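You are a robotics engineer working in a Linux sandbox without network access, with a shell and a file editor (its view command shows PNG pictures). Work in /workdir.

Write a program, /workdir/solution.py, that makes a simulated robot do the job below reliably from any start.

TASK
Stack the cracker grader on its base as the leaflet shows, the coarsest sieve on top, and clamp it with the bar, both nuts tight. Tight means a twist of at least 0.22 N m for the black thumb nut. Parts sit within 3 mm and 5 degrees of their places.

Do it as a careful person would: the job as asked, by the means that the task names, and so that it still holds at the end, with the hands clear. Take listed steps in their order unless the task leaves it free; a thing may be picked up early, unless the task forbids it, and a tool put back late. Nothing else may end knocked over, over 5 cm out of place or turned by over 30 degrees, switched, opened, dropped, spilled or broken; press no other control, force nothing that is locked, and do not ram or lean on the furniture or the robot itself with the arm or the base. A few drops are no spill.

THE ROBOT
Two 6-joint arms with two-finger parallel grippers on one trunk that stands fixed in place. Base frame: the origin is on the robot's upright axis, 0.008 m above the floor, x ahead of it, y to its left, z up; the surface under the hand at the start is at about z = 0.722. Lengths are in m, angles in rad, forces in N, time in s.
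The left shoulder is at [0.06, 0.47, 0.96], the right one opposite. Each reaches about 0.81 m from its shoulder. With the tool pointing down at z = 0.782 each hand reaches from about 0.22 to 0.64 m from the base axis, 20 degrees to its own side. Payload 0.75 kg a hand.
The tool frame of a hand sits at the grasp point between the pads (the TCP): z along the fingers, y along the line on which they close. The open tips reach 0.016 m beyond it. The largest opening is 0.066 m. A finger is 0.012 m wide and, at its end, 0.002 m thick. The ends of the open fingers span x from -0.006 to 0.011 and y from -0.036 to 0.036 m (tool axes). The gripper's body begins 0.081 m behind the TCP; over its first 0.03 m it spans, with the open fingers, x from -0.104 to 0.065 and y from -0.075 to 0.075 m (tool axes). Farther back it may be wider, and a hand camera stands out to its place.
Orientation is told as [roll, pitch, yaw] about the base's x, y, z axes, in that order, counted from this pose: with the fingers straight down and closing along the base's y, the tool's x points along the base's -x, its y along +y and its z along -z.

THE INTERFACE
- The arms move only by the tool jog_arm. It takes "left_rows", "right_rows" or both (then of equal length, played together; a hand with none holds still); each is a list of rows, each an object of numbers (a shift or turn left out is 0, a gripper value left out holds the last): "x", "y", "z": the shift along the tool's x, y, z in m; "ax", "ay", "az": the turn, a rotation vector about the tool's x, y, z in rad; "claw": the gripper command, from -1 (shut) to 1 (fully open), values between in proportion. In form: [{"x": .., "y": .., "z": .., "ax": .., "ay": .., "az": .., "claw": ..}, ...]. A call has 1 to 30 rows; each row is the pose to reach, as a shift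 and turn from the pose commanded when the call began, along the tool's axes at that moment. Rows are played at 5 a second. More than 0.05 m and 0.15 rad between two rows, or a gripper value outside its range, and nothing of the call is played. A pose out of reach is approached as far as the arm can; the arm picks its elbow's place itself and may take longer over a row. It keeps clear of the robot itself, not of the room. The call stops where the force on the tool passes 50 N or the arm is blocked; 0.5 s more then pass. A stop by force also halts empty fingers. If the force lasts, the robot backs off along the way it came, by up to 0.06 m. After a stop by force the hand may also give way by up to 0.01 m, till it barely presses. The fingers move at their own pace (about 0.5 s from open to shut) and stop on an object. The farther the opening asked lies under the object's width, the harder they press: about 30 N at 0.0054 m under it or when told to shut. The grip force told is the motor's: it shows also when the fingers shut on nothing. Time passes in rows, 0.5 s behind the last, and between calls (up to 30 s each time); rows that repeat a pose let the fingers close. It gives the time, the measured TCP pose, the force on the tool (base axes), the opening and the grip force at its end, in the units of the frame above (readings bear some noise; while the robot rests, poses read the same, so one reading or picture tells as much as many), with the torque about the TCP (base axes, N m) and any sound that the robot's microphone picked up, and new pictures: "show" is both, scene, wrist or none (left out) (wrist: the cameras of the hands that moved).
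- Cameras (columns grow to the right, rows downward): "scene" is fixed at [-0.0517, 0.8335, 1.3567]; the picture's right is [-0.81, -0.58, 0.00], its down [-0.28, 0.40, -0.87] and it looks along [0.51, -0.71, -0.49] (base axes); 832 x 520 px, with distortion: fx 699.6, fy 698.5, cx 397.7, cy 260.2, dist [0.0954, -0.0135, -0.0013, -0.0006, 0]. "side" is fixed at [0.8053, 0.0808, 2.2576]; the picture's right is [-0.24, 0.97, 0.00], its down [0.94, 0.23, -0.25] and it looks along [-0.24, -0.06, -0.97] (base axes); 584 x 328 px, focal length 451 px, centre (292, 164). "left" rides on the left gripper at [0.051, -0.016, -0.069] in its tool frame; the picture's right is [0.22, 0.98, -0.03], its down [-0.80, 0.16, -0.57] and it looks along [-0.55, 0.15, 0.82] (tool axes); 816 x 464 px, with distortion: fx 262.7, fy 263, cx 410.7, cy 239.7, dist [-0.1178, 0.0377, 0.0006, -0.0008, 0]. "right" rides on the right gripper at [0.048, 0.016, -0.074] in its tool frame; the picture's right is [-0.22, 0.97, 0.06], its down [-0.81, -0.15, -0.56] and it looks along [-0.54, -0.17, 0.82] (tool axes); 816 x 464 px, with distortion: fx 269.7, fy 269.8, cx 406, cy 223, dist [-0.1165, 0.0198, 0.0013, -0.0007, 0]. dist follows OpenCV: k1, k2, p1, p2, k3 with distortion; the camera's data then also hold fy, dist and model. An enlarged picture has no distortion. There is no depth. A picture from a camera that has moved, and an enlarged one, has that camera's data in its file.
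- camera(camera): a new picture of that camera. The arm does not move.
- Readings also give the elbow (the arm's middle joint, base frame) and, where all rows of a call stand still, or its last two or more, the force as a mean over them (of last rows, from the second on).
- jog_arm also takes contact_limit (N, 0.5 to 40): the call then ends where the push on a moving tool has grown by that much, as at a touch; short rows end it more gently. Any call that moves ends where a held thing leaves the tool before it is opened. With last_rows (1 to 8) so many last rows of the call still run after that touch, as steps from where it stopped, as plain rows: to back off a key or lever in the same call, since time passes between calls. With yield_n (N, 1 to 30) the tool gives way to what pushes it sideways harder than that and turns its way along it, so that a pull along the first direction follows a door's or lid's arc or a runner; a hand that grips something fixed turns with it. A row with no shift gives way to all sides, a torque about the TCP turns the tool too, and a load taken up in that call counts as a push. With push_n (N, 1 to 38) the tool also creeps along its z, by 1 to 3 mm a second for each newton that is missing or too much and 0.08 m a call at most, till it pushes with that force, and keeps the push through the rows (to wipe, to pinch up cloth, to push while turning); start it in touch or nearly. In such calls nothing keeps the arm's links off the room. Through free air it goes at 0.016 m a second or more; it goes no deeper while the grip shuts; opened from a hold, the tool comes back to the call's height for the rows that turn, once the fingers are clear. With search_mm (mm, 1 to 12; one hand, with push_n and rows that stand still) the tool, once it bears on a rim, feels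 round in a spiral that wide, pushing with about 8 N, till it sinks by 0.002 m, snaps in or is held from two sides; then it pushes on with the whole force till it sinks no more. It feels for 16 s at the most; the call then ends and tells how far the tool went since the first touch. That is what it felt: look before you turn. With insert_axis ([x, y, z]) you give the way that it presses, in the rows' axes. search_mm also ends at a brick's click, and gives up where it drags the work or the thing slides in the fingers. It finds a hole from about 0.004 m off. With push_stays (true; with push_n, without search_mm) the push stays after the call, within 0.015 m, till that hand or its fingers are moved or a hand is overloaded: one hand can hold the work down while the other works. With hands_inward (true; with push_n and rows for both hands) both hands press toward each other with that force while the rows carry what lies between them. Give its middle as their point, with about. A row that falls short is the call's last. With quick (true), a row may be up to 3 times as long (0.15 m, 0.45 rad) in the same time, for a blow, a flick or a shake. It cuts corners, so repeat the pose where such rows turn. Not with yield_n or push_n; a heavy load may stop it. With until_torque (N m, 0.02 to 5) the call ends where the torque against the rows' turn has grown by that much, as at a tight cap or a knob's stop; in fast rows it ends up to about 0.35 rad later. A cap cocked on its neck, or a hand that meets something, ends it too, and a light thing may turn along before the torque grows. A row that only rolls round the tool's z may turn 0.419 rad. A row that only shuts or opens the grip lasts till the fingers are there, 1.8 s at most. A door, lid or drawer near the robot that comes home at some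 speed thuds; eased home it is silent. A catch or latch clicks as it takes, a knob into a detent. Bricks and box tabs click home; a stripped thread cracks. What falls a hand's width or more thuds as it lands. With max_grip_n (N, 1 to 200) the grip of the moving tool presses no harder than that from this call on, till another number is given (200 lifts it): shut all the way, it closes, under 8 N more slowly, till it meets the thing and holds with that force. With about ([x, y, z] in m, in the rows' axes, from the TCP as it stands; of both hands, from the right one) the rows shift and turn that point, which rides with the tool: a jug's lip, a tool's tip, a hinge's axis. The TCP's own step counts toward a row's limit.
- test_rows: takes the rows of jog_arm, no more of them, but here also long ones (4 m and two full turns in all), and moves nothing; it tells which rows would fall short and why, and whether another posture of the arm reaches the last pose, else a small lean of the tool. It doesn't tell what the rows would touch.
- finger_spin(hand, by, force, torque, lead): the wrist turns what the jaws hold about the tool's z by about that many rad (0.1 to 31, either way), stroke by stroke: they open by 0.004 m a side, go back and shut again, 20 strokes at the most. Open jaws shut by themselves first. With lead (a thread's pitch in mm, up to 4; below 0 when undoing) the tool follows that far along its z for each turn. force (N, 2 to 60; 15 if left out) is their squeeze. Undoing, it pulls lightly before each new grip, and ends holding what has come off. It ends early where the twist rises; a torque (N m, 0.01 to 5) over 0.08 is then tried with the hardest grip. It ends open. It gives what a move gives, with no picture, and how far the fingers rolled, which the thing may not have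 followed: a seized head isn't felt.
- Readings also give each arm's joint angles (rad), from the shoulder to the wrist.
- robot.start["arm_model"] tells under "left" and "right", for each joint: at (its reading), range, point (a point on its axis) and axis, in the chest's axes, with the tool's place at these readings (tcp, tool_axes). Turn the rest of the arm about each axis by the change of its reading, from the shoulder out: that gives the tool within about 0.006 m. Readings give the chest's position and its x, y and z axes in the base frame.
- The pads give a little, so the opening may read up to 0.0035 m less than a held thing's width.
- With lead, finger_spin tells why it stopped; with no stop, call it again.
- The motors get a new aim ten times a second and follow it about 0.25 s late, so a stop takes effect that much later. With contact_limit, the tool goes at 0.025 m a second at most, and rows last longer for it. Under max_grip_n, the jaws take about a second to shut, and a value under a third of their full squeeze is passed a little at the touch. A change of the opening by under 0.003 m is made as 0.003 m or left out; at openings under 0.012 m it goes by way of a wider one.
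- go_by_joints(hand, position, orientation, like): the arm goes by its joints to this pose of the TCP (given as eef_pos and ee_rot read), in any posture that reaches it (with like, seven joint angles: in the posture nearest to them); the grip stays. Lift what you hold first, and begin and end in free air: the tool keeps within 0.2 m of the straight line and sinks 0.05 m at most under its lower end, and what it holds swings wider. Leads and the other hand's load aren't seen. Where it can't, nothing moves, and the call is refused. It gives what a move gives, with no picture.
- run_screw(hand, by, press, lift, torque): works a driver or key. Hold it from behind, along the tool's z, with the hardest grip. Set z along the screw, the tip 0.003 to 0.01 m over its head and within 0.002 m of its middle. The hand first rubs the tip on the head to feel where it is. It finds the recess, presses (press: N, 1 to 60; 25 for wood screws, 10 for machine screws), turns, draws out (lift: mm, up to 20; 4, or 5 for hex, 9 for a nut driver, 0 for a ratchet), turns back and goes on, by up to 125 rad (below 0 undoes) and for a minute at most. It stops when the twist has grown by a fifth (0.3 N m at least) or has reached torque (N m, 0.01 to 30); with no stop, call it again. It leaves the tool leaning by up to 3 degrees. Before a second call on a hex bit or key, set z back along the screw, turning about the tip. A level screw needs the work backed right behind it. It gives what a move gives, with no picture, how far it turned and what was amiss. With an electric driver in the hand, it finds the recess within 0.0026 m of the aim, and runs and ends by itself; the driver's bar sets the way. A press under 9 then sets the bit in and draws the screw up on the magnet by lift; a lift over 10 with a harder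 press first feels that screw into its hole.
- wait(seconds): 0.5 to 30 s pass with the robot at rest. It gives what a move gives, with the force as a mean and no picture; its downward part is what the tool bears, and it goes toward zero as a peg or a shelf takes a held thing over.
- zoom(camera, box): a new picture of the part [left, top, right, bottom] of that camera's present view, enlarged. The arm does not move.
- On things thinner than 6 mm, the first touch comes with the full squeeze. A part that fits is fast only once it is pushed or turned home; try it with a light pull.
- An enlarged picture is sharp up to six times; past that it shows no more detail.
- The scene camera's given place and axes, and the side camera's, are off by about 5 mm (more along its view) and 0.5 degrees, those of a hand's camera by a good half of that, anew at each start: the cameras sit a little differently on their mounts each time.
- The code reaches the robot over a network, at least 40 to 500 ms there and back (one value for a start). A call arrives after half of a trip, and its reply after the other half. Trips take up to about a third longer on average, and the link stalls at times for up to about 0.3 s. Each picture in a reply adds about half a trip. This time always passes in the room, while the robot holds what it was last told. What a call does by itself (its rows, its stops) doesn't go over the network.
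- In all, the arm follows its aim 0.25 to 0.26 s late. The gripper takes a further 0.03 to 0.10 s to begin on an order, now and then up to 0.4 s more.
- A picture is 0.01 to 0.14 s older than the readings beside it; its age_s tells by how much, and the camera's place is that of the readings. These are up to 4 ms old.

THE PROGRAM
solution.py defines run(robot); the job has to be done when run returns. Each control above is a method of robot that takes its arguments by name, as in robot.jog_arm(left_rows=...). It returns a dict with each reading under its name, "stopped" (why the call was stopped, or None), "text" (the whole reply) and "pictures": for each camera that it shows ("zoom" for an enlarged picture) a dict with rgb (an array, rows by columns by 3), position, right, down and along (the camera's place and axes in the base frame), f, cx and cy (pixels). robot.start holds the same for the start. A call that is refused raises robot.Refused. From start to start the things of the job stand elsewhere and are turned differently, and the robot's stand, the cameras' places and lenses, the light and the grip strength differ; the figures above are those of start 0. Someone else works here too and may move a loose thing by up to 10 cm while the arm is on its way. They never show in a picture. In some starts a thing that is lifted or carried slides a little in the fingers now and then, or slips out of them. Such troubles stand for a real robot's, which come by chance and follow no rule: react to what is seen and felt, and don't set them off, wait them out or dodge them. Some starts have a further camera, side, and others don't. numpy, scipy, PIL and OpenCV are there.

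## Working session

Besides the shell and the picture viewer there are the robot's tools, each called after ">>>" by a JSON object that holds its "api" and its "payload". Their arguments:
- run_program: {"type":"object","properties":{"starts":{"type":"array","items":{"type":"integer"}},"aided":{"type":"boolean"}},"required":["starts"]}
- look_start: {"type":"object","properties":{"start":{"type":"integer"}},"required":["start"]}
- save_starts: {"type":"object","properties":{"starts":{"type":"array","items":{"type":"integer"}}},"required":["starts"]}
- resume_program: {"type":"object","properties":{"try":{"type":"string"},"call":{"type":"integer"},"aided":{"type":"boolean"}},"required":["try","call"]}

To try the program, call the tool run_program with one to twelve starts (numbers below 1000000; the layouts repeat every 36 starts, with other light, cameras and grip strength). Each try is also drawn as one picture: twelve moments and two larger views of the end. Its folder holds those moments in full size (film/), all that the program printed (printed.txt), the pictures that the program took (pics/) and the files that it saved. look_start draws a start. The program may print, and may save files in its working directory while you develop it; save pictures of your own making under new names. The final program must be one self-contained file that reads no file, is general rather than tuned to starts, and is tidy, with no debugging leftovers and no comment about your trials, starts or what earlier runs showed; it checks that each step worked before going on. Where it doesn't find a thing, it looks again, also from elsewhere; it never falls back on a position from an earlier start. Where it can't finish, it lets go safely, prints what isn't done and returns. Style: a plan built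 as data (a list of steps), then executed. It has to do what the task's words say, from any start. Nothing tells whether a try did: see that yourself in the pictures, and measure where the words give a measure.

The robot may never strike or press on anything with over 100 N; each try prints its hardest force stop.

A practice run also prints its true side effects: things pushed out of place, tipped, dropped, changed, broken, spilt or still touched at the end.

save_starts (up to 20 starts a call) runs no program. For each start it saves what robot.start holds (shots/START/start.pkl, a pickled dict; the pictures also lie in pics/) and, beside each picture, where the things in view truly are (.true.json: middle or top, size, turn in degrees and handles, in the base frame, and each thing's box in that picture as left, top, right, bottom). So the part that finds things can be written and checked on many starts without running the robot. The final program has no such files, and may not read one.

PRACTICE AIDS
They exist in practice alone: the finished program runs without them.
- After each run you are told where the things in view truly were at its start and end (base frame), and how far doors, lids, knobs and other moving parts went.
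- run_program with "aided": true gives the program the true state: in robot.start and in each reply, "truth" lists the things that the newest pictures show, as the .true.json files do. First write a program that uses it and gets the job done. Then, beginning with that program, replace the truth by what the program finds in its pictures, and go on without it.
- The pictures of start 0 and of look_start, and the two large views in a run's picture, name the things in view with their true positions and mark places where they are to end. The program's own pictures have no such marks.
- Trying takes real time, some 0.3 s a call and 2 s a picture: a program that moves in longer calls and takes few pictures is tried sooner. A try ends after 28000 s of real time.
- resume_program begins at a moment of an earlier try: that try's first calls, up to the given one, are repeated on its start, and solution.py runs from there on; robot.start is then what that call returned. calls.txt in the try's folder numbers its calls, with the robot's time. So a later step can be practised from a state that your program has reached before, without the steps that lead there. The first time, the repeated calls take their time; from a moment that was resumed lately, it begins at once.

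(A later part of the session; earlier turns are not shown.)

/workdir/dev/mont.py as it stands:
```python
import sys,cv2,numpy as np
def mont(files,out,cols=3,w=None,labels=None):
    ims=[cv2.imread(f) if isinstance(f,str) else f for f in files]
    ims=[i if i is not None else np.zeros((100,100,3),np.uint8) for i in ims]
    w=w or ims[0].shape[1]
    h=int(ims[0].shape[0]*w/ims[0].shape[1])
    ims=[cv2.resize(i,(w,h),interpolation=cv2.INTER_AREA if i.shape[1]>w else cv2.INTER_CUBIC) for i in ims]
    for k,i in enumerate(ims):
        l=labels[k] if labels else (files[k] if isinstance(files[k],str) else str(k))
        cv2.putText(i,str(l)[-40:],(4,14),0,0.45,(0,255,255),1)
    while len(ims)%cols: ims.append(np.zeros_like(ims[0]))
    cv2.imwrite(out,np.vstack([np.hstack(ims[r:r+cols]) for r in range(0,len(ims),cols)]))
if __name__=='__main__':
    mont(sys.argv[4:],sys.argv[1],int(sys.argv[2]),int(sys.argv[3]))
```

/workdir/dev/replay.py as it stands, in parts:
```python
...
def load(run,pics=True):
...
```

```bash
cd /workdir && cat src/e_fit.py dev/rec.py dev/exp.py dev/replay.py dev/draw.py dev/build.py dev/tab.py
```

```text
# ---------------------------------------------------------------- fitting shapes to pictures

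class Scan:
    """A picture's contrast on short lines across the edges of a thing, where it is believed to be.

    `strength[i, j]` is for point i, at `(j - STEPS) * step` across its edge, measured at the thing.
    """
    STEPS = 20

    def __init__(self, view, thing, things, reach):
        self.view, self.thing = view, thing
        eye = view.pose[:3, 3]
        points, directions = thing.edges(eye)
        self.total = len(points)
        shown = view.shows(points) & ~hidden_by(things, view.balls, eye, points, thing)
        self.points, directions = points[shown], directions[shown]
        self.normals = unit(np.cross(self.points - eye, directions))
        if len(self.points) < 6:
            self.points = self.points[:0]
            return
        pixels = view.project(self.points)
        along = unit(view.project(self.points + 1e-4 * directions) - pixels)
        across = along[:, ::-1] * [1, -1]
        across = across * np.sum(across * (view.project(self.points + 1e-4 * self.normals) - pixels), 1)[:, None] / 1e-4
        self.pixel = 1 / np.median(norm(across))
        self.step = max(reach / self.STEPS, self.pixel / 2)
        blur = max(0.7, 0.7 * self.step / self.pixel)
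        spots = (pixels[:, None] + across[:, None] * self.step * np.arange(-self.STEPS - 1, self.STEPS + 2)[:, None])
        picture = view.blurred(round(blur, 1))
        colours = np.mean([cv2.remap(picture, (spots + 2 * blur * k * along[:, None]).astype(np.float32), None,
                                     cv2.INTER_LINEAR, borderMode=cv2.BORDER_REPLICATE) for k in range(-2, 3)], 0)
        change = norm(colours[:, 2:] - colours[:, :-2]) * np.hypot(blur, 0.9) * self.pixel / self.step
        self.contrast = change / np.sqrt(0.3 + colours[:, 1:-1].mean(2) / 150)
        self.strength = self.contrast ** 2 / (self.contrast ** 2 + 12 * self.contrast + 40)

    def slope(self, origin):
        """How the points move across their edges with a shift, and a turn about `origin`."""
        return np.hstack([self.normals, np.cross(self.points - origin, self.normals)])

    def peaks(self):
        """For each point the places of its five sharpest edges, and their strengths."""
        before, here, after = self.contrast[:, :-2], self.contrast[:, 1:-1], self.contrast[:, 2:]
        strength = self.strength[:, 1:-1] * (here >= before) * (here > after)
        between = np.clip(0.5 * (after - before) / np.maximum(2 * here - before - after, 1e-6), -0.5, 0.5)
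        best = np.argsort(-strength, 1)[:, :5]
        return (best + 1 - self.STEPS + np.take_along_axis(between, best, 1)) * self.step, np.take_along_axis(strength, best, 1)


def scans_of(thing, views, things, reach):
    things = things if thing in things else things + [thing]
    return [scan for view in views if len((scan := Scan(view, thing, things, reach)).points)]


def search(thing, doubt, views, things):
    """Move a thing to the pose, within about twice `doubt`, at which its edges meet the most contrast."""
    random = np.random.default_rng(0)
    reach = 2.2 * np.hypot(max(doubt[:3]), max(doubt[3:6]) * max(thing.radius, thing.height)) + 1.5 * MM
    scans = scans_of(thing, views, things, reach)
    best = np.zeros((1, 6))
    for spread in (1.0, 0.4, 0.16, 0.06):
        tried = best[random.integers(len(best), size=1200)] + spread * random.normal(size=(1200, 6)) * (doubt[:6] > 0)
        tried = np.vstack([best, tried])
        score = -0.006 * norm(tried) ** 2 * sum(len(scan.points) for scan in scans)
        for scan in scans:
            width = max(0.1 * reach * spread, 0.35 * MM) / scan.step
            table = ndimage.gaussian_filter1d(ndimage.maximum_filter1d(scan.strength, 2 * int(width) + 1), width)
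            table = np.pad(table - table.mean(1, keepdims=True), ((0, 0), (1, 1)))
            column = (tried * doubt[:6]) @ scan.slope(thing.place).T / scan.step + scan.STEPS + 1.5
            score += table[np.arange(len(table)), np.clip(column, 0, table.shape[1] - 1).astype(int)].sum(1)
        best = tried[np.argsort(-score)[:25]]
    if scans:
        thing.pose = nudged(thing.pose, best[0] * doubt[:6])


def refine(doubts, views, things, view_doubt=VIEW_DOUBT, widths=(1.0 * MM, 0.5 * MM, 0.25 * MM)):
    """Fit the poses of some things and of the cameras to the edges in the pictures.

    `doubts` gives for each thing how far it may shift, turn and grow. Sets each thing's `match`, the
    share of its visible edges that were found, `shown`, the share that was visible, and `doubt`.
    """
    movers = list(doubts)
    spans = np.concatenate([doubts[thing] for thing in movers] + [view_doubt] * len(views))
    state = np.zeros(len(spans))
    starts = [(thing.pose, thing.scale) for thing in movers]
    for width in widths:
        rows = []
        for index, thing in enumerate(movers):
            for scan in scans_of(thing, views, things, 4 * width):
                slope = np.zeros((len(scan.points), len(state)))
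                slope[:, 7 * index:][:, :7] = np.c_[scan.slope(thing.place), np.sum(scan.normals * (scan.points - thing.place), 1)]
                slope[:, 7 * len(movers) + 6 * views.index(scan.view):][:, :6] = -scan.slope(scan.view.pose[:3, 3])
                rows.append((slope * spans, *scan.peaks(), np.tile([index, scan.pixel, 1 / scan.total], (len(slope), 1))))
        if not rows:
            for thing in movers:
                thing.match, thing.shown, thing.doubt = 0, 0, doubts[thing]
            return
        slope, places, strength, notes = map(np.vstack, zip(*rows))
        owner, pixel, share = notes.T
        places = places + (slope @ state)[:, None]
        for looser in (1.6, 1.3, 1, 1, 1, 1):
            miss = places - (slope @ state)[:, None]
            pull = strength * np.exp(-0.5 * (miss / (looser * np.hypot(width, 0.8 * pixel))[:, None]) ** 2)
            weight = pull.max(1) / (0.8 * pixel + 0.3 * MM) ** 2
            miss = np.sum(miss * pull ** 2, 1) / (np.sum(pull ** 2, 1) + 1e-12)
            spread = inv(slope.T @ (slope * weight[:, None]) + np.eye(len(state)))
            state = state + spread @ (slope.T @ (weight * miss) - state)
        change, left = state * spans, np.sqrt(np.diag(spread)) * spans
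        for index, (thing, (pose, scale)) in enumerate(zip(movers, starts)):
            thing.pose, thing.scale = nudged(pose, change[7 * index:][:6]), scale * (1 + change[7 * index + 6])
            thing.match = np.minimum(1, pull.max(1)[owner == index] / 0.4).sum() / max(1, np.sum(owner == index))
            thing.shown, thing.doubt = share[owner == index].sum(), left[7 * index:][:7]
        for view, error in zip(views, change[7 * len(movers):].reshape(-1, 6)):
            view.locate(error)


def doubt_of(aside=0.0, up=0.0, tilt=0.0, turn=0.0, size=0.0):
    return np.array([aside, aside, up, tilt, tilt, turn, size])
# ---- development harness
import pickle as _pk, time as _time, sys as _sys, traceback as _tb
np.set_printoptions(precision=2,suppress=True,linewidth=220)
class Recorder:
    def __init__(s,robot,start=None):
        s._r=robot; s.start=start or robot.start; s.Refused=robot.Refused; s.f=open('rec.pkl','wb'); s.n=0; s.truth=robot.start.get('truth'); s.last=robot.start
        _pk.dump(s.start,s.f)
    def __getattr__(s,name):
        def call(**kw):
            try: r=getattr(s._r,name)(**kw)
            except s.Refused as e:
                _pk.dump((name,kw,str(e)),s.f); raise
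            s.n+=1
            d=dict(r); d['pictures']={k:{a:b for a,b in p.items() if a!='rgb'} for k,p in (r.get('pictures') or {}).items()}
            _pk.dump((name,kw,d),s.f); s.f.flush()
            if 'truth' in r: s.truth=r['truth']
            if 'time' in r: s.last=r
            odd=[k+': '+str(r[k]) for k in r if name not in('zoom','camera') and not k.startswith(('left','right','chest','time','text','truth','pictures')) and (r[k] or k!='stopped')]
            if odd: print('   [call',s.n,name,odd,']')
            return r
        return call
    def true(s,name): return [(t['centre'],t['yaw'],t['tilt']) for t in s.truth or [] if name in t['name'] and 'yaw' in t]
def harness(f):
    def run(robot):
        old=_sys.stdout; _sys.stdout=open('log.txt','w',1); t=_time.time()
        try: f(robot)
        except Exception: _tb.print_exc(file=_sys.stdout); print('EXC',file=old)
        print('real time',_time.time()-t,'cpu',_time.process_time())
        _sys.stdout=old
    return run
@harness
def run(robot):
    robot=Recorder(robot)
    arms=[Arm(robot,h) for h in('left','right')]; views=[]
    for a in arms: a.follow([a.q+[0,-0.15,0.0,0,0.1,0],on_side(a,REST)])
    for a in arms:
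        for q in on_side(a,SURVEY):
            a.follow([q],1.3); print(a.name,'miss',(a.read-q)*1000,a.way); views.append(photo(a))
        a.follow([on_side(a,REST)],1.3)
    t=_time.time();spots,unsure=calibrate(arms,views)
    print(robot.n,len(spots),unsure,_time.time()-t)
    for a in arms: print(a.offset/DEG,step_to(a.told_mount,a.mount)*1000)
    _pk.dump([{k:v for k,v in a.__dict__.items() if k!='robot'} for a in arms],open('arms.pkl','wb'))
    tr={t['name']:t for t in robot.start['truth']}
    if abs(tr['grader base']['centre'][0]-0.515)>0.001: return
    def shot(a,c,az,el,d,half,spin=None):
        c=np.array(c); eye=c+d*(heading(np.array(az))*np.cos(el)+Z*np.sin(el))
        Q=a.ik(looking(a,eye,c,np.linspace(-3,3,13))); cb,r=a.balls(Q,0.066)
        sc=(cb[...,2]-r).min(1)-10*(a.slack(Q)<0)-0.003*abs(Q[:,5]); q=Q[sc.argmax()]
        print('shot',robot.n,q,sc.max())
        a.follow([a.q+[0,-0.15,0.0,0,0.1,0],q+[0,-0.15,0.0,0,0.1,0],q]); a.send([a.aim])
        for cc,hf in half: photo(a,c+cc+grid(*[(-hf,hf)]*2,(0,)))
    L,R=arms
    shot(L,tr['coarse sieve']['centre'],3.14,0.6,0.22,[(0,0.06)])
    shot(L,tr['coarse sieve']['centre'],3.14,1.4,0.22,[(0,0.06)])
    shot(L,tr['grader lid']['centre'],2.9,0.5,0.22,[(0,0.06)])
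    shot(L,tr['grader lid']['centre'],2.4,1.2,0.22,[(0,0.06)])
    shot(L,tr['crumb pan']['centre'],3.14,1.1,0.22,[(0,0.06)])
    shot(L,[0.515,0.011,0.84],2.9,0.45,0.28,[(0,0.14),(np.array([-.003,.08,.065]),0.01)])
    shot(L,[0.515,0.011,0.78],2.4,1.1,0.3,[(0,0.11),(np.array([-.003,.08,.125]),0.01)])
    L.follow([on_side(L,REST)])
    shot(R,tr['clamp bar']['centre'],3.14,1.4,0.22,[(0,0.07)])
    shot(R,[0.466,-0.213,0.735],3.6,0.7,0.18,[(0,0.02)])
    shot(R,[0.515,0.011,0.84],3.6,0.5,0.28,[(0,0.14),(np.array([.003,-.08,.065]),0.01)])
    R.follow([on_side(R,REST)])
import pickle,glob,cv2,numpy as np,os,sys
np.set_printoptions(precision=2,suppress=True,linewidth=220)
def load(run,pics=True):
    d=run if os.path.isdir(run) else glob.glob(f'/workdir/runs/{run}*')[0]
    f=open(d+'/rec.pkl','rb'); start=pickle.load(f); calls=[]
    while True:
        try: calls.append(pickle.load(f))
        except Exception: break
    files=sorted([x for x in glob.glob(d+'/pics/*.png')],key=lambda x:int(os.path.basename(x).split('_')[0]))
    P=[p for c in calls if not isinstance(c[2],str) for p in c[2]['pictures'].values()]
    files=[x for x in files if not os.path.basename(x).startswith('000_')]
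    files=files[-len(P):] if len(files)>len(P)+1 else files
    for p,x in zip(P,files):
        p['file']=x
        if pics: p['rgb']=cv2.imread(x)[...,::-1].copy()
    return start,calls
class Replay:
    class Refused(Exception): pass
    def __init__(s,run):
        s.start,s.calls=load(run,False); s.n=0; s.truth=s.start.get('truth'); s.last=s.start
    def __getattr__(s,name):
        def call(**kw):
            if s.n>=len(s.calls): raise SystemExit('replay ended')
            n,k,r=s.calls[s.n]; s.n+=1
            if n!=name: raise SystemExit(f'replay diverged at {s.n}: {n} vs {name}')
            if isinstance(r,str): raise s.Refused(r)
            r=dict(r); r['pictures']={c:dict(p,rgb=cv2.imread(p['file'])[...,::-1].copy()) for c,p in r['pictures'].items()}
            if 'truth' in r: s.truth=r['truth']
            if 'time' in r: s.last=r
            return r
        return call
    def true(s,name): return [(t['centre'],t['yaw'],t['tilt']) for t in s.truth or [] if name in t['name'] and 'yaw' in t]
from sol import *
def draw(v,ths,allth=None,crop=False,gamma=0.8):
    im=((v.rgb[...,::-1]/255.)**gamma*255).astype(np.uint8).copy();U=[]
    for t in ths:
        for sc in scans_of(t,[v],list(allth or ths),0.002):
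            pl,stg=sc.peaks(); good=(stg*np.exp(-.5*(pl/np.hypot(.00025,.8*sc.pixel))**2)).max(1)>0.25
            U.append((v.project(sc.points),good))
    k=1;o=np.zeros(2)
    if crop and U:
        A=np.vstack([u for u,_ in U]);c=(A.min(0)+A.max(0))/2;k=min(4,*(v.size/(np.ptp(A,axis=0)+30)));o=v.size/2-k*c
        im=cv2.warpAffine(im,np.array([[k,0,o[0]],[0,k,o[1]]]),tuple(map(int,v.size)),flags=cv2.INTER_CUBIC)
    for us,good in U:
        for u,g in zip(us*k+o,good): cv2.circle(im,tuple(int(x*16) for x in u),22,(0,255,0) if g else (255,0,255),-1,cv2.LINE_AA,4)
    return im
import glob
def source(): return '\n\n'.join(open(f).read().rstrip('\n')+'\n' for f in sorted(glob.glob('/workdir/src/*.py')))
if __name__=='__main__':
    import sys
    s=source(); open('/workdir/dev/sol.py','w').write(s)
    if len(sys.argv)>1:
        for f in sys.argv[1:]:
            if f!='-': s+='\n\n'+open(f).read()
        open('/workdir/solution.py','w').write(s)
import json,glob,pickle
def truth(s):
    T={}
    for c in ['side','scene','left','right']:
        try: d=json.load(open(f'shots/{s}/pics/000_{c}.true.json'))
        except: continue
        for t in d['things']:
            T[(t['name'],tuple(t.get('centre',t.get('top',[]))))]=t
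    return [T[k] for k in sorted(T)]
if __name__=='__main__':
  for s in range(36):
    T=truth(s)
    o=f'{s:2d} '
    for t in T:
        n=t['name']
        if 'size' not in t:
            if s<3: print(t)
            continue
        if 'board' in n: continue
        c=t['centre']
        o+=f" {n.split()[-2][:2]+n.split()[-1][:2]}({c[0]:.2f},{c[1]:.2f}"
        if 'ba' in n.split()[-1]: o+=f",{t['yaw']:.0f}"
        if t['tilt']: o+=f",T{t['tilt']}"
        o+=')'
    print(o)
  for s in range(36):
    T=truth(s)
    print(s,[(t['name'].split()[-1],[int(round(x*1000)) for x in t['size']],t['foot_top_z'][0]) for t in T if 'size' in t and t['name'] not in('fine sieve','medium sieve','coarse sieve','grader parts board')][1:])
```

View /workdir/start0/pics/000_side.png

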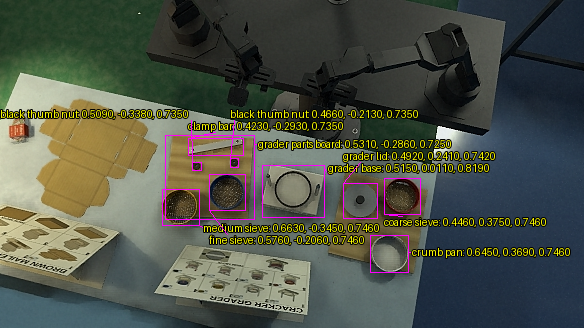

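```bash
cd /workdir && ls runs/008_start0 runs/008_start0/pics | head -70 && python3 dev/tab.py | head -45
```

```text
runs/008_start0:
arms.pkl
calls.txt
film
film.png
log.txt
pics
printed.txt
rec.pkl
solution.py

runs/008_start0/pics:
000_left.json
000_left.png
000_right.json
000_right.png
000_scene.json
000_scene.png
000_side.json
000_side.png
005_left.json
005_left.png
008_left.json
008_left.png
010_left.json
010_left.png
013_left.json
013_left.png
015_left.json
015_left.png
018_left.json
018_left.png
020_left.json
020_left.png
023_left.json
023_left.png
025_left.json
025_left.png
028_left.json
028_left.png
030_left.json
030_left.png
034_right.json
034_right.png
037_right.json
037_right.png
039_right.json
039_right.png
042_right.json
042_right.png
044_right.json
044_right.png
047_right.json
047_right.png
049_right.json
049_right.png
052_right.json
052_right.png
054_right.json
054_right.png
057_right.json
057_right.png
059_right.json
059_right.png
066_zoom.json
066_zoom.png
071_zoom.json
071_zoom.png
076_zoom.json
076_zoom.png
 0  thnu(0.47,-0.21) thnu(0.51,-0.34) clba(0.42,-0.29,115) cosi(0.45,0.38) crpa(0.65,0.37) fisi(0.58,-0.21) grba(0.52,0.01,-88) grli(0.49,0.24) mesi(0.66,-0.34)
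{'name': 'brown mailer front wall', 'centre': [0.399, -0.584, 0.735], 'moves': 'turns', 'axis': [0.64, 0.77, 0.0], 'pivot': [0.42, -0.601, 0.735], 'now': 0.0, 'shut_open': [90.0, 0.0], 'box': [117, 166, 248, 246]}
{'name': 'brown mailer left front ear', 'centre': [0.478, -0.491, 0.735], 'handles': [[0.496, -0.476, 0.735]], 'moves': 'turns', 'axis': [0.77, -0.64, 0.0], 'pivot': [0.459, -0.511, 0.735], 'now': -0.0, 'shut_open': [90.0, 0.0], 'box': [243, 220, 280, 256]}
{'name': 'brown mailer left inner wall', 'centre': [0.585, -0.499, 0.735], 'handles': [[0.596, -0.485, 0.735]], 'moves': 'turns', 'axis': [0.77, -0.64, 0.0], 'pivot': [0.568, -0.519, 0.735], 'now': 0.0, 'shut_open': [90.0, 0.0]}
{'name': 'brown mailer left outer wall', 'centre': [0.547, -0.544, 0.735], 'moves': 'turns', 'axis': [0.77, -0.64, 0.0], 'pivot': [0.53, -0.565, 0.735], 'now': 0.0, 'shut_open': [90.0, 0.0], 'box': [239, 246, 278, 292]}
{'name': 'brown mailer left wall top', 'centre': [0.566, -0.521, 0.735], 'moves': 'turns', 'axis': [0.77, -0.64, 0.0], 'pivot': [0.564, -0.524, 0.735], 'now': 0.0, 'shut_open': [90.0, 0.0], 'box': [273, 259, 280, 268]}
 1  thnu(0.44,-0.22) thnu(0.50,-0.21) clba(0.38,-0.18,89) cosi(0.47,0.29) crpa(0.68,0.44,T6) fisi(0.61,-0.31) grba(0.44,0.10,91) grli(0.53,-0.11) mesi(0.44,0.44)
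{'name': 'brown mailer left front ear', 'centre': [0.284, -0.69, 0.739], 'handles': [[0.298, -0.672, 0.739]], 'moves': 'turns', 'axis': [0.89, -0.46, 0.0], 'pivot': [0.27, -0.713, 0.739], 'now': -0.0, 'shut_open': [90.0, 0.0], 'box': [208, 82, 252, 123]}
{'name': 'brown mailer left inner wall', 'centre': [0.39, -0.674, 0.739], 'handles': [[0.398, -0.658, 0.739]], 'moves': 'turns', 'axis': [0.89, -0.46, 0.0], 'pivot': [0.378, -0.697, 0.739], 'now': 0.0, 'shut_open': [90.0, 0.0], 'box': [252, 125, 289, 190]}
{'name': 'brown mailer left wall top', 'centre': [0.376, -0.7, 0.739], 'moves': 'turns', 'axis': [0.89, -0.46, 0.0], 'pivot': [0.375, -0.703, 0.739], 'now': 0.0, 'shut_open': [90.0, 0.0], 'box': [248, 125, 260, 188]}
 2  thnu(0.39,-0.36) thnu(0.39,-0.49) clba(0.32,-0.45,77) cosi(0.37,0.26) crpa(0.49,-0.38) fisi(0.50,-0.54) grba(0.43,-0.10,-146) grle(0.79,-0.02) grli(0.56,0.25) mesi(0.37,0.10)
 3  thnu(0.38,-0.25) thnu(0.41,-0.40) clba(0.34,-0.33,94) cosi(0.50,-0.28) crpa(0.50,0.33) fisi(0.32,0.31) grba(0.36,-0.10,-5) grle(0.76,0.03) grli(0.58,-0.50) mesi(0.41,0.12)
 4  thnu(0.35,-0.15) thnu(0.43,-0.39) clba(0.35,-0.31,89) cosi(0.36,0.15) crpa(0.59,-0.41,T7) fisi(0.58,0.33,T6) grba(0.51,-0.05,-122) grli(0.53,-0.25) mesi(0.36,0.34)
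 5  thnu(0.38,-0.22) thnu(0.49,-0.20) clba(0.29,-0.11,-85) cosi(0.35,0.33) crpa(0.55,0.47,T7) fisi(0.50,-0.32,T7) grba(0.49,0.14,-61) grle(0.73,0.12) grli(0.33,0.48) mesi(0.49,-0.07)
 6  thnu(0.37,-0.28) thnu(0.40,-0.08) clba(0.32,-0.15,-64) cosi(0.51,0.48) crpa(0.57,-0.30) fisi(0.32,0.46) grba(0.43,0.08,-84) grle(0.74,0.05) grli(0.34,0.28) mesi(0.51,-0.14)
 7  thnu(0.35,-0.10) thnu(0.46,-0.34) clba(0.38,-0.28,90) cosi(0.44,0.37) crpa(0.59,-0.38) fisi(0.41,0.21) grba(0.51,-0.02,90) grli(0.53,-0.22) mesi(0.65,0.34)
 8  thnu(0.32,-0.30) thnu(0.45,-0.32) clba(0.37,-0.25,-77) cosi(0.50,0.43) crpa(0.49,0.27) fisi(0.36,0.38) grba(0.45,0.01,-79) grle(0.76,0.14) grli(0.56,-0.21) mesi(0.61,-0.37)
 9  thnu(0.46,-0.12) thnu(0.57,-0.29) clba(0.51,-0.26,-83) cosi(0.47,0.27) crpa(0.44,0.42) fisi(0.74,-0.31) grba(0.48,0.04,104) grli(0.64,-0.15) mesi(0.62,0.44)
10  thnu(0.48,-0.26) thnu(0.49,-0.42) clba(0.42,-0.38,-61) cosi(0.60,-0.41) crpa(0.57,0.34) fisi(0.61,-0.24) grba(0.48,-0.05,-119) grli(0.39,0.16) mesi(0.43,0.32)
11  thnu(0.39,-0.14) thnu(0.45,-0.35) clba(0.38,-0.29,99) cosi(0.55,-0.20) crpa(0.39,0.21) fisi(0.41,0.35) grba(0.52,0.01,74) grli(0.59,-0.39) mesi(0.59,0.39)
12  thnu(0.41,-0.20) thnu(0.42,-0.26) clba(0.36,-0.19,93) cosi(0.47,0.45) crpa(0.31,0.43) fisi(0.58,-0.32) grba(0.37,0.08,3) grli(0.53,-0.12) mesi(0.34,0.29)
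13  thnu(0.39,-0.29) thnu(0.42,-0.19) clba(0.33,-0.11,84) cosi(0.62,0.45) crpa(0.55,-0.34) fisi(0.50,0.26) grba(0.40,0.08,177) grli(0.42,0.46) mesi(0.52,-0.12)
14  thnu(0.33,0.19) thnu(0.41,-0.01) clba(0.33,0.01,96) cosi(0.50,-0.04) crpa(0.51,0.69) fisi(0.51,0.11) grba(0.41,0.35,-173) grle(0.73,0.23) grli(0.32,0.54) mesi(0.29,0.69)
15  thnu(0.39,-0.17) thnu(0.41,-0.06) clba(0.30,0.04,-99,T4) cosi(0.37,0.38) crpa(0.48,0.54) fisi(0.56,-0.20) grba(0.50,0.20,10) grle(0.77,0.28) grli(0.51,-0.04) mesi(0.33,0.55)
16  thnu(0.35,-0.14) thnu(0.45,-0.37) clba(0.37,-0.30,-88) cosi(0.55,-0.26) crpa(0.60,-0.43) fisi(0.56,0.37) grba(0.52,-0.00,-99) grli(0.39,0.37) mesi(0.38,0.19)
17  thnu(0.43,-0.01) thnu(0.46,-0.20) clba(0.42,-0.12,83) cosi(0.58,-0.04) crpa(0.33,0.54) fisi(0.65,-0.20) grba(0.41,0.21,0) grli(0.39,0.38) mesi(0.47,0.58)
18  thnu(0.42,-0.13) thnu(0.44,-0.33) clba(0.37,-0.25,88) cosi(0.43,0.23) crpa(0.64,-0.20) fisi(0.60,0.38) grba(0.49,0.04,86) grli(0.59,-0.41) mesi(0.45,0.41)
19  thnu(0.38,-0.23) thnu(0.43,-0.03) clba(0.35,-0.17,-96) cosi(0.43,0.34) crpa(0.61,0.49) fisi(0.56,-0.14) grba(0.44,0.13,-29) grli(0.56,-0.33) mesi(0.42,0.50)
20  thnu(0.35,-0.17) thnu(0.44,-0.35) clba(0.38,-0.27,65) cosi(0.34,0.21) crpa(0.60,-0.40) fisi(0.54,-0.24) grba(0.52,-0.01,68) grli(0.33,0.37) mesi(0.51,0.36)
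21  thnu(0.33,-0.20) thnu(0.33,-0.36) clba(0.27,-0.35,83) cosi(0.49,-0.41) crpa(0.36,0.21) fisi(0.36,0.37) grba(0.40,-0.03,-160) grle(0.71,-0.12) grli(0.48,-0.23) mesi(0.52,0.38)
22  thnu(0.35,-0.25) thnu(0.47,-0.21) clba(0.31,-0.12,-111) cosi(0.51,0.46) crpa(0.45,-0.11) fisi(0.57,-0.31,T6) grba(0.37,0.07,-4) grle(0.76,0.18) grli(0.32,0.47) mesi(0.34,0.32)
23  thnu(0.39,-0.26) thnu(0.54,-0.25) clba(0.35,-0.14,72) cosi(0.39,0.33) crpa(0.51,-0.12) fisi(0.52,-0.33) grba(0.54,0.11,95) grli(0.59,0.46) mesi(0.40,0.50)
24  thnu(0.29,-0.03) thnu(0.37,-0.22) clba(0.33,-0.15,89) cosi(0.35,0.50) crpa(0.56,0.52) fisi(0.43,-0.09) grba(0.46,0.13,173) grle(0.73,0.03) grli(0.40,0.35) mesi(0.51,-0.24)
25  thnu(0.28,-0.38) thnu(0.37,-0.28) clba(0.27,-0.20,96) cosi(0.32,0.37) crpa(0.57,0.36,T6) fisi(0.47,-0.37) grba(0.46,0.00,101) grle(0.75,-0.08) grli(0.36,0.21) mesi(0.46,-0.19)
26  thnu(0.38,-0.41) thnu(0.39,-0.27) clba(0.32,-0.37,-92) cosi(0.57,-0.46) crpa(0.42,0.32) fisi(0.60,0.29) grba(0.43,-0.04,-85) grli(0.48,-0.27) mesi(0.36,0.20)
27  thnu(0.42,-0.36) thnu(0.44,-0.15) clba(0.36,-0.26,85) cosi(0.44,0.39) crpa(0.64,0.36) fisi(0.49,0.22) grba(0.54,0.00,-40) grli(0.55,-0.18) mesi(0.59,-0.40)
28  thnu(0.40,0.03) thnu(0.49,-0.26) clba(0.41,-0.18,90) cosi(0.38,0.49) crpa(0.62,-0.30) fisi(0.39,0.32) grba(0.51,0.15,-79) grli(0.57,0.50) mesi(0.61,-0.13)
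29  thnu(0.39,-0.14) thnu(0.43,-0.31) clba(0.37,-0.26,98) cosi(0.57,-0.34) crpa(0.48,0.45) fisi(0.51,-0.14) grba(0.35,0.04,91) grle(0.72,0.21) grli(0.29,0.41) mesi(0.30,0.27)
30  thnu(0.32,-0.03) thnu(0.42,-0.26) clba(0.35,-0.22,91) cosi(0.56,0.47) crpa(0.39,0.46) fisi(0.59,-0.31) grba(0.45,0.10,5) grli(0.47,-0.13) mesi(0.39,0.32)
31  thnu(0.42,-0.26) thnu(0.43,-0.12) clba(0.37,-0.20,88) cosi(0.32,0.29) crpa(0.54,-0.12) fisi(0.54,-0.35,T6) grba(0.42,0.10,-143) grli(0.48,0.52) mesi(0.30,0.43)
32  thnu(0.33,-0.09) thnu(0.35,-0.22) clba(0.27,-0.17,85) cosi(0.47,-0.30) crpa(0.43,-0.10) fisi(0.35,0.48) grba(0.40,0.11,169) grli(0.43,0.30) mesi(0.49,0.45)
33  thnu(0.40,-0.35) thnu(0.40,-0.18) clba(0.35,-0.27,91) cosi(0.51,-0.20) crpa(0.42,0.24) fisi(0.59,0.39) grba(0.41,0.03,89) grli(0.57,-0.41) mesi(0.40,0.39)
34  thnu(0.36,-0.24) thnu(0.36,-0.10) clba(0.26,-0.15,-86) cosi(0.46,0.54) crpa(0.27,0.52) fisi(0.30,0.35) grba(0.47,0.13,47) grli(0.53,-0.26) mesi(0.47,-0.10)
35  thnu(0.45,-0.31) thnu(0.59,0.01) clba(0.39,-0.21,97) cosi(0.42,0.29) crpa(0.61,-0.36) fisi(0.60,-0.14) grba(0.42,0.05,-90) grli(0.51,0.50) mesi(0.34,0.45)
0 [('nut', [28, 28, 12], 0.729), ('bar', [189, 25, 11], 0.729), ('pan', [118, 118, 33], 0.729), ('base', [189, 142, 195], 0.721), ('lid', [118, 118, 25], 0.729)]
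```

```bash
cd /workdir && ls runs/008_start0/pics/*zoom.png && python3 dev/mont.py dev/m1.png 3 660 $(ls runs/008_start0/pics/*zoom.png | head -12)
```

```text
runs/008_start0/pics/066_zoom.png
runs/008_start0/pics/071_zoom.png
runs/008_start0/pics/076_zoom.png
runs/008_start0/pics/081_zoom.png
runs/008_start0/pics/084_zoom.png
runs/008_start0/pics/088_zoom.png
runs/008_start0/pics/089_zoom.png
runs/008_start0/pics/092_zoom.png
runs/008_start0/pics/093_zoom.png
runs/008_start0/pics/098_zoom.png
runs/008_start0/pics/102_zoom.png
runs/008_start0/pics/105_zoom.png
runs/008_start0/pics/106_zoom.png
```

View /workdir/dev/m1.png

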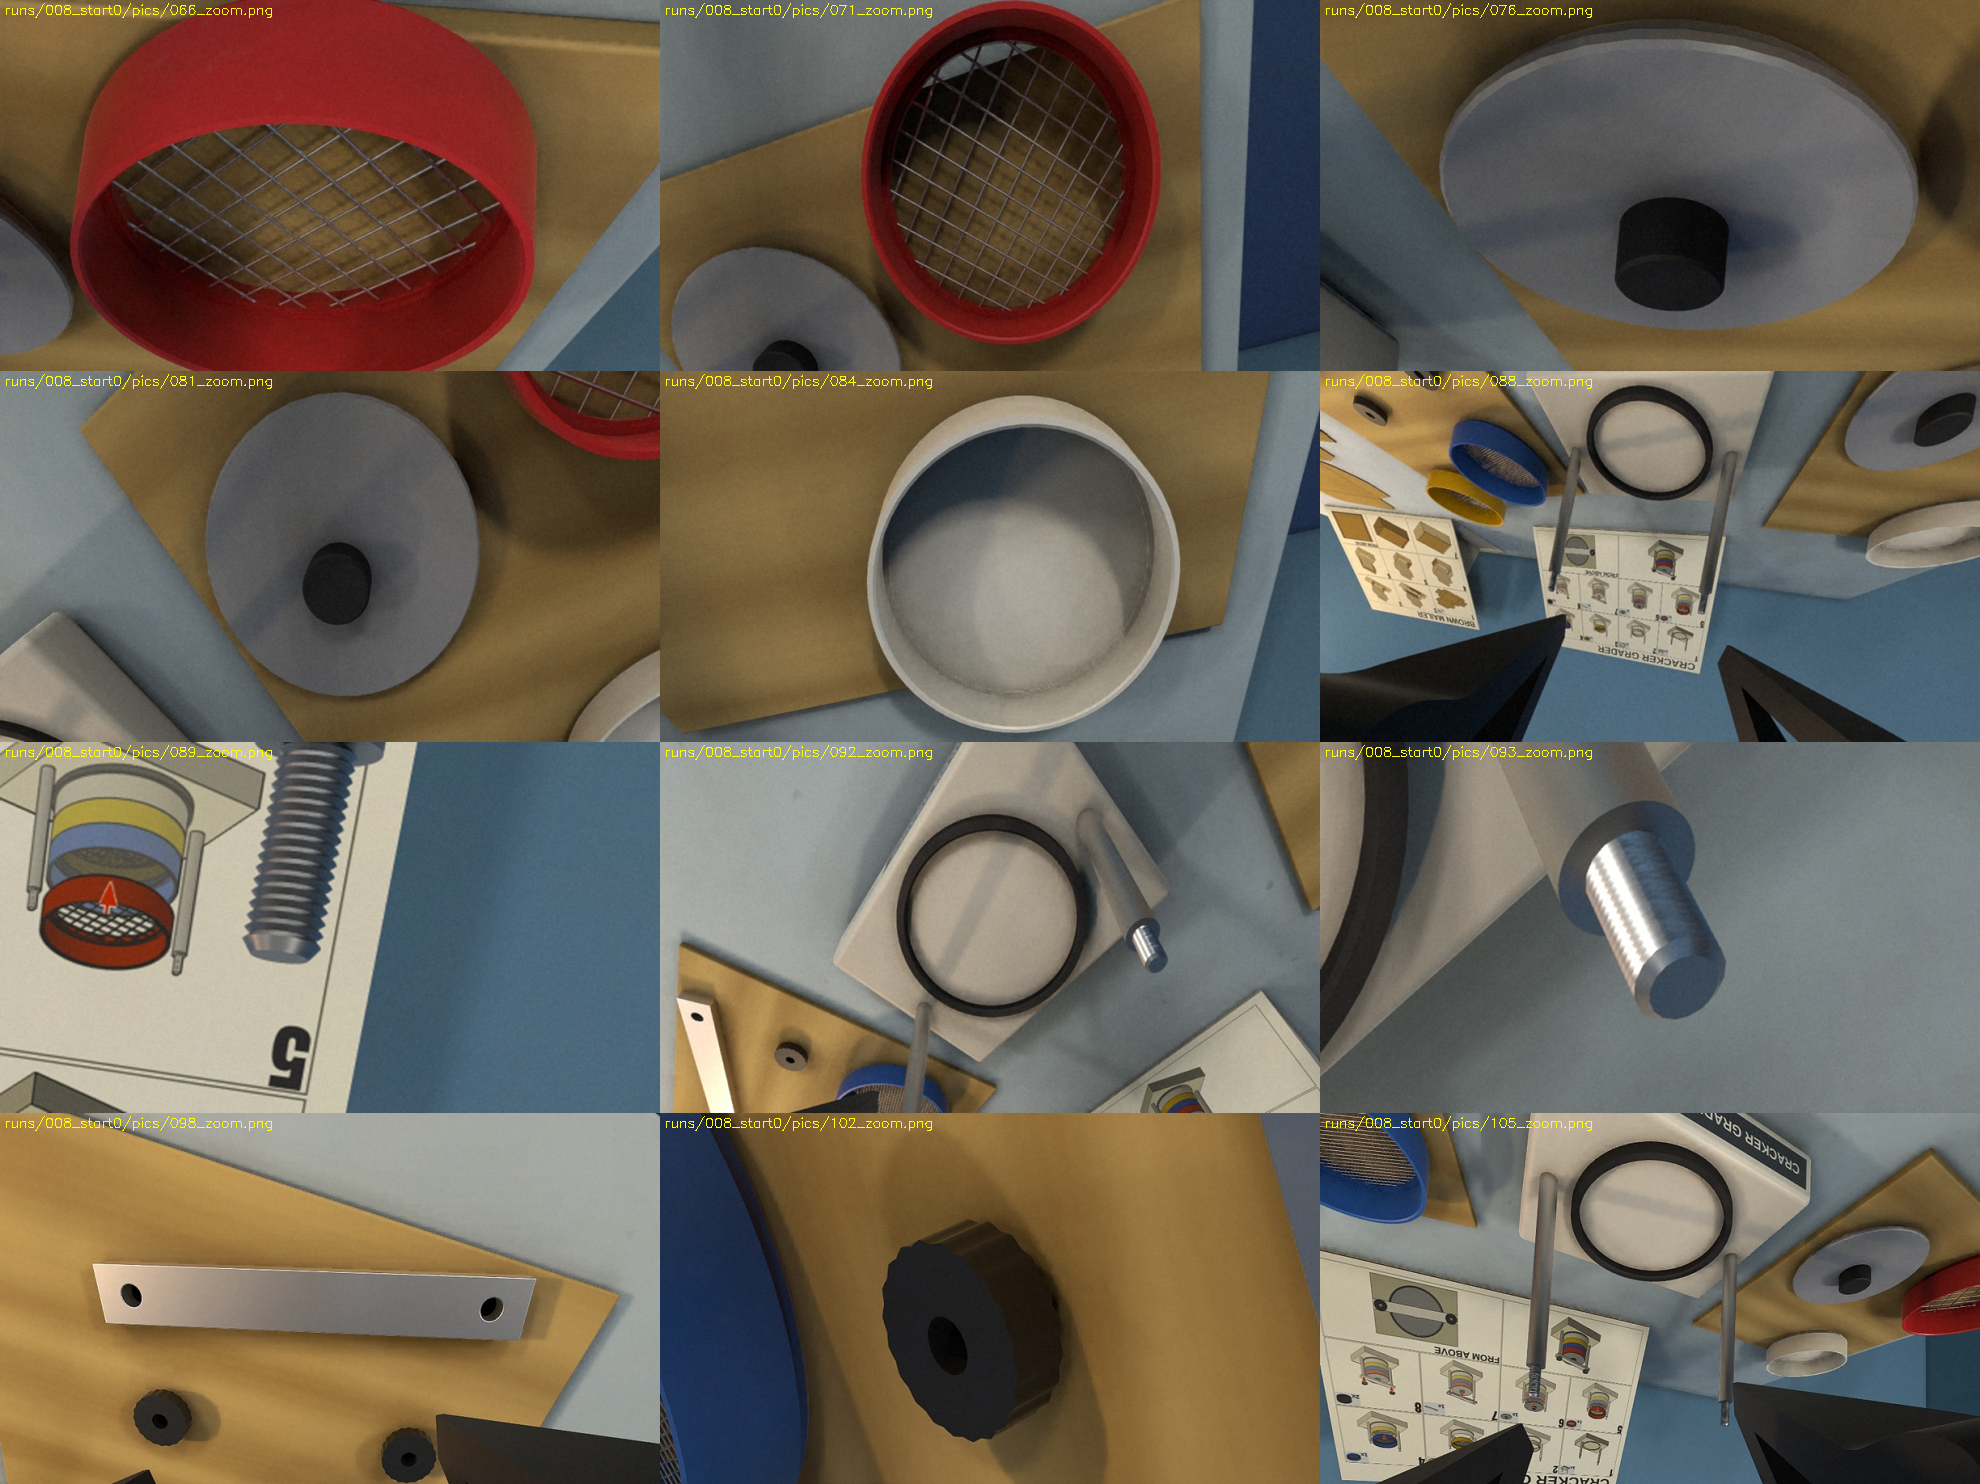

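```bash
cd /workdir && sed -n 44,52p runs/008_start0/calls.txt | cut -c1-200; python3 - <<'E'
import pickle,numpy as np
s=pickle.load(open('shots/0/start.pkl','rb'))
print(s['arm_model']['left'])
import sys; sys.path.insert(0,'dev')
from replay import load
st,c=load('008',False)
T={}
for x in c:
    for t in x[2].get('truth',[]) or []:
        if 'size' in t: T[t['name'],round(t['centre'][1],2)]=t
for t in T.values(): print({k:v for k,v in t.items() if k!='box'})
E
cat dev/t3.py
```

```text
44 83.0 s jog_arm
45 83.1 s camera
46 85.4 s jog_arm
47 85.5 s camera
48 89.0 s jog_arm
49 116.8 s jog_arm
50 118.2 s jog_arm
51 119.0 s jog_arm
52 119.1 s zoom
{'at': [1.07861, 0.45187, 0.0, 0.97285, 0.00192, 1.73311, 1.07687], 'range': [[-3.05433, 3.05433], [-1.81514, 1.22173], [0.0, 0.0], [0.03491, 3.10669], [-3.05433, 3.05433], [-1.8326, 2.19911], [-3.05433, 3.05433]], 'point': [[0.06, 0.47, -0.0481], [0.06, 0.47, 0.0], [0.06, 0.47, 0.0], [0.1472, 0.3074, 0.2439], [0.2407, 0.133, 0.273], [0.2875, 0.0458, 0.2876], [0.2865, 0.0472, 0.1829]], 'axis': [[0.0, 0.0, -1.0], [0.8813, 0.4726, 0.0], [0.0, 0.0, 0.0], [0.8813, 0.4726, 0.0], [-0.4676, 0.8719, -0.1457], [0.8814, 0.4723, -0.0019], [0.0094, -0.0133, 0.9999]], 'slides': [False, False, False, False, False, False, False], 'tcp': [0.2857, 0.0484, 0.0879], 'tool_axes': [[-1.0, 0.0012, 0.0086], [0.0013, 0.9999, 0.0133], [-0.0086, 0.0133, -0.9999]]}
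{'name': 'grader base', 'centre': [0.515, 0.011, 0.819], 'size': [0.189, 0.142, 0.195], 'yaw': -88.0, 'tilt': 0, 'foot_top_z': [0.721, 0.917]}
{'name': 'crumb pan', 'centre': [0.645, 0.369, 0.746], 'size': [0.118, 0.118, 0.033], 'yaw': 26.0, 'tilt': 0, 'foot_top_z': [0.729, 0.762]}
{'name': 'medium sieve', 'centre': [0.663, -0.345, 0.746], 'size': [0.118, 0.118, 0.033], 'yaw': -64.0, 'tilt': 0, 'foot_top_z': [0.729, 0.762]}
{'name': 'fine sieve', 'centre': [0.576, -0.206, 0.746], 'size': [0.118, 0.118, 0.033], 'yaw': 24.0, 'tilt': 0, 'foot_top_z': [0.729, 0.762]}
{'name': 'coarse sieve', 'centre': [0.446, 0.375, 0.746], 'size': [0.118, 0.118, 0.033], 'yaw': -43.0, 'tilt': 0, 'foot_top_z': [0.729, 0.762]}
{'name': 'grader lid', 'centre': [0.492, 0.241, 0.742], 'size': [0.118, 0.118, 0.025], 'yaw': 132.0, 'tilt': 0, 'foot_top_z': [0.729, 0.754]}
{'name': 'clamp bar', 'centre': [0.423, -0.293, 0.735], 'size': [0.189, 0.025, 0.011], 'yaw': 115.0, 'tilt': 0, 'foot_top_z': [0.729, 0.741]}
{'name': 'black thumb nut', 'centre': [0.466, -0.213, 0.735], 'size': [0.028, 0.028, 0.012], 'yaw': 38.0, 'tilt': 0, 'foot_top_z': [0.729, 0.742]}
{'name': 'black thumb nut', 'centre': [0.509, -0.338, 0.735], 'size': [0.028, 0.028, 0.012], 'yaw': -80.0, 'tilt': 0, 'foot_top_z': [0.729, 0.742]}
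{'name': 'grader parts board', 'centre': [0.531, -0.286, 0.725], 'size': [0.29, 0.29, 0.008], 'yaw': -79.0, 'tilt': 0, 'foot_top_z': [0.721, 0.729]}
{'name': 'grader parts board', 'centre': [0.544, 0.318, 0.725], 'size': [0.29, 0.29, 0.008], 'yaw': -90.0, 'tilt': 0, 'foot_top_z': [0.721, 0.729]}
{'name': 'brown mailer', 'centre': [0.493, -0.713, 0.723], 'size': [0.196, 0.123, 0.003], 'yaw': -98.0, 'tilt': 0, 'foot_top_z': [0.721, 0.724]}
import sys,time; sys.path.insert(0,'dev')
from sol import *
from replay import *
from mont import mont
from draw import draw
arms,views,Zs=pickle.load(open('dev/v008.pkl','rb'))
for v in views+Zs: v.balls=()
def T(n,sh,p,yaw=0): return Thing(n,sh,frame(about(Z,yaw*DEG),p),0.945)
th=[T('base',BASE,[.515,.011,.7215],-88),T('pan',PAN,[.645,.369,.7292]),T('red',SIEVE,[.446,.375,.7292]),T('blue',SIEVE,[.576,-.206,.7292]),T('yel',SIEVE,[.663,-.345,.7292]),T('lid',LID,[.492,.241,.7292]),T('bar',BAR,[.423,-.293,.7292],115),T('nut',NUT,[.466,-.213,.7292]),T('nut2',NUT,[.509,-.338,.7292])]
N={t.name:t for t in th}
for t in th:
    p=t.pose;t0=time.time();d=doubt_of(.003,.002,0,0 if t.shape.round else .02)
    search(t,d,views,th);t1=time.time();refine({t:d},views,th)
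    print(t.name,step_to(p,t.pose)*1000,round(t.match,2),round(t.shown,1),t.doubt*1000,round(t1-t0,1),round(time.time()-t1,1))
def profile(t,vs,cx,rr,zz):
    M=np.zeros((len(zz),len(rr)));a=np.linspace(0,6.283,120,endpoint=False)
    for v in vs:
        im=v.blurred(0.7);gx,gy=cv2.Sobel(im,-1,1,0)/8,cv2.Sobel(im,-1,0,1)/8
        for an in a:
            P=t.at(heading(an)*rr[None,:,None]+Z*zz[:,None,None]+[cx,0,0]); u=v.project(P); d=unit(v.project(P+1e-4*t.pose[:3,:3]@heading(an+np.pi/2))-u); u=u.astype(np.float32)
            g=norm(cv2.remap(gx,u,None,1)*d[...,1:]-cv2.remap(gy,u,None,1)*d[...,:1]); M+=g/(g+4)
    M=(M-np.percentile(M,20))/(M.max()-np.percentile(M,20)); im=cv2.applyColorMap((np.clip(M,0,1)**1.5*255).astype(np.uint8),cv2.COLORMAP_INFERNO)[::-1].copy()
    pk=np.argwhere((M==ndimage.maximum_filter(M,9))&(M>0.45)); print(t.name,[(round(float(rr[j]),1),round(float(zz[i]),1),round(float(M[i,j]),2)) for i,j in sorted(pk,key=lambda p:-M[p[0],p[1]])[:7]])
    return im
ims=[];pr=[]
for n,I in(('red',(0,1)),('lid',(2,3)),('pan',(4,)),('base',(5,7,11)),('bar',(9,)),('nut',(10,9))):
    t=N[n]
    for i in I:
        p=t.pose;v=Zs[i];v.locate();d=doubt_of(.003,.003,0.005,0 if t.shape.round else .01)
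        search(t,d,[v],th);refine({t:d},[v],th,VIEW_DOUBT*0);print(n,i,step_to(p,t.pose)*1000,round(t.match,2)); ims.append(draw(v,[t],th,True))
        v.pose=p@inv(t.pose)@v.pose;t.pose=p
    vs=[Zs[i] for i in I];A=lambda a,b:np.linspace(a,b,200)
    if n in('red','pan'): pr+=[profile(t,vs,0,A(50,66),A(-4,12)),profile(t,vs,0,A(50,66),A(24,40))]
    if n=='lid': pr+=[profile(t,vs,0,A(50,66),A(-4,12)),profile(t,vs,0,A(0,30),A(0,30))]
    if n=='base': pr+=[profile(t,vs,0,A(55,71),A(35,51))]
    if n=='nut': pr+=[profile(t,vs,0,A(0,20),A(-3,17))]
mont(ims[:9],'dev/m1.png',3,600); mont(pr,'dev/m2.png',4,300)
```

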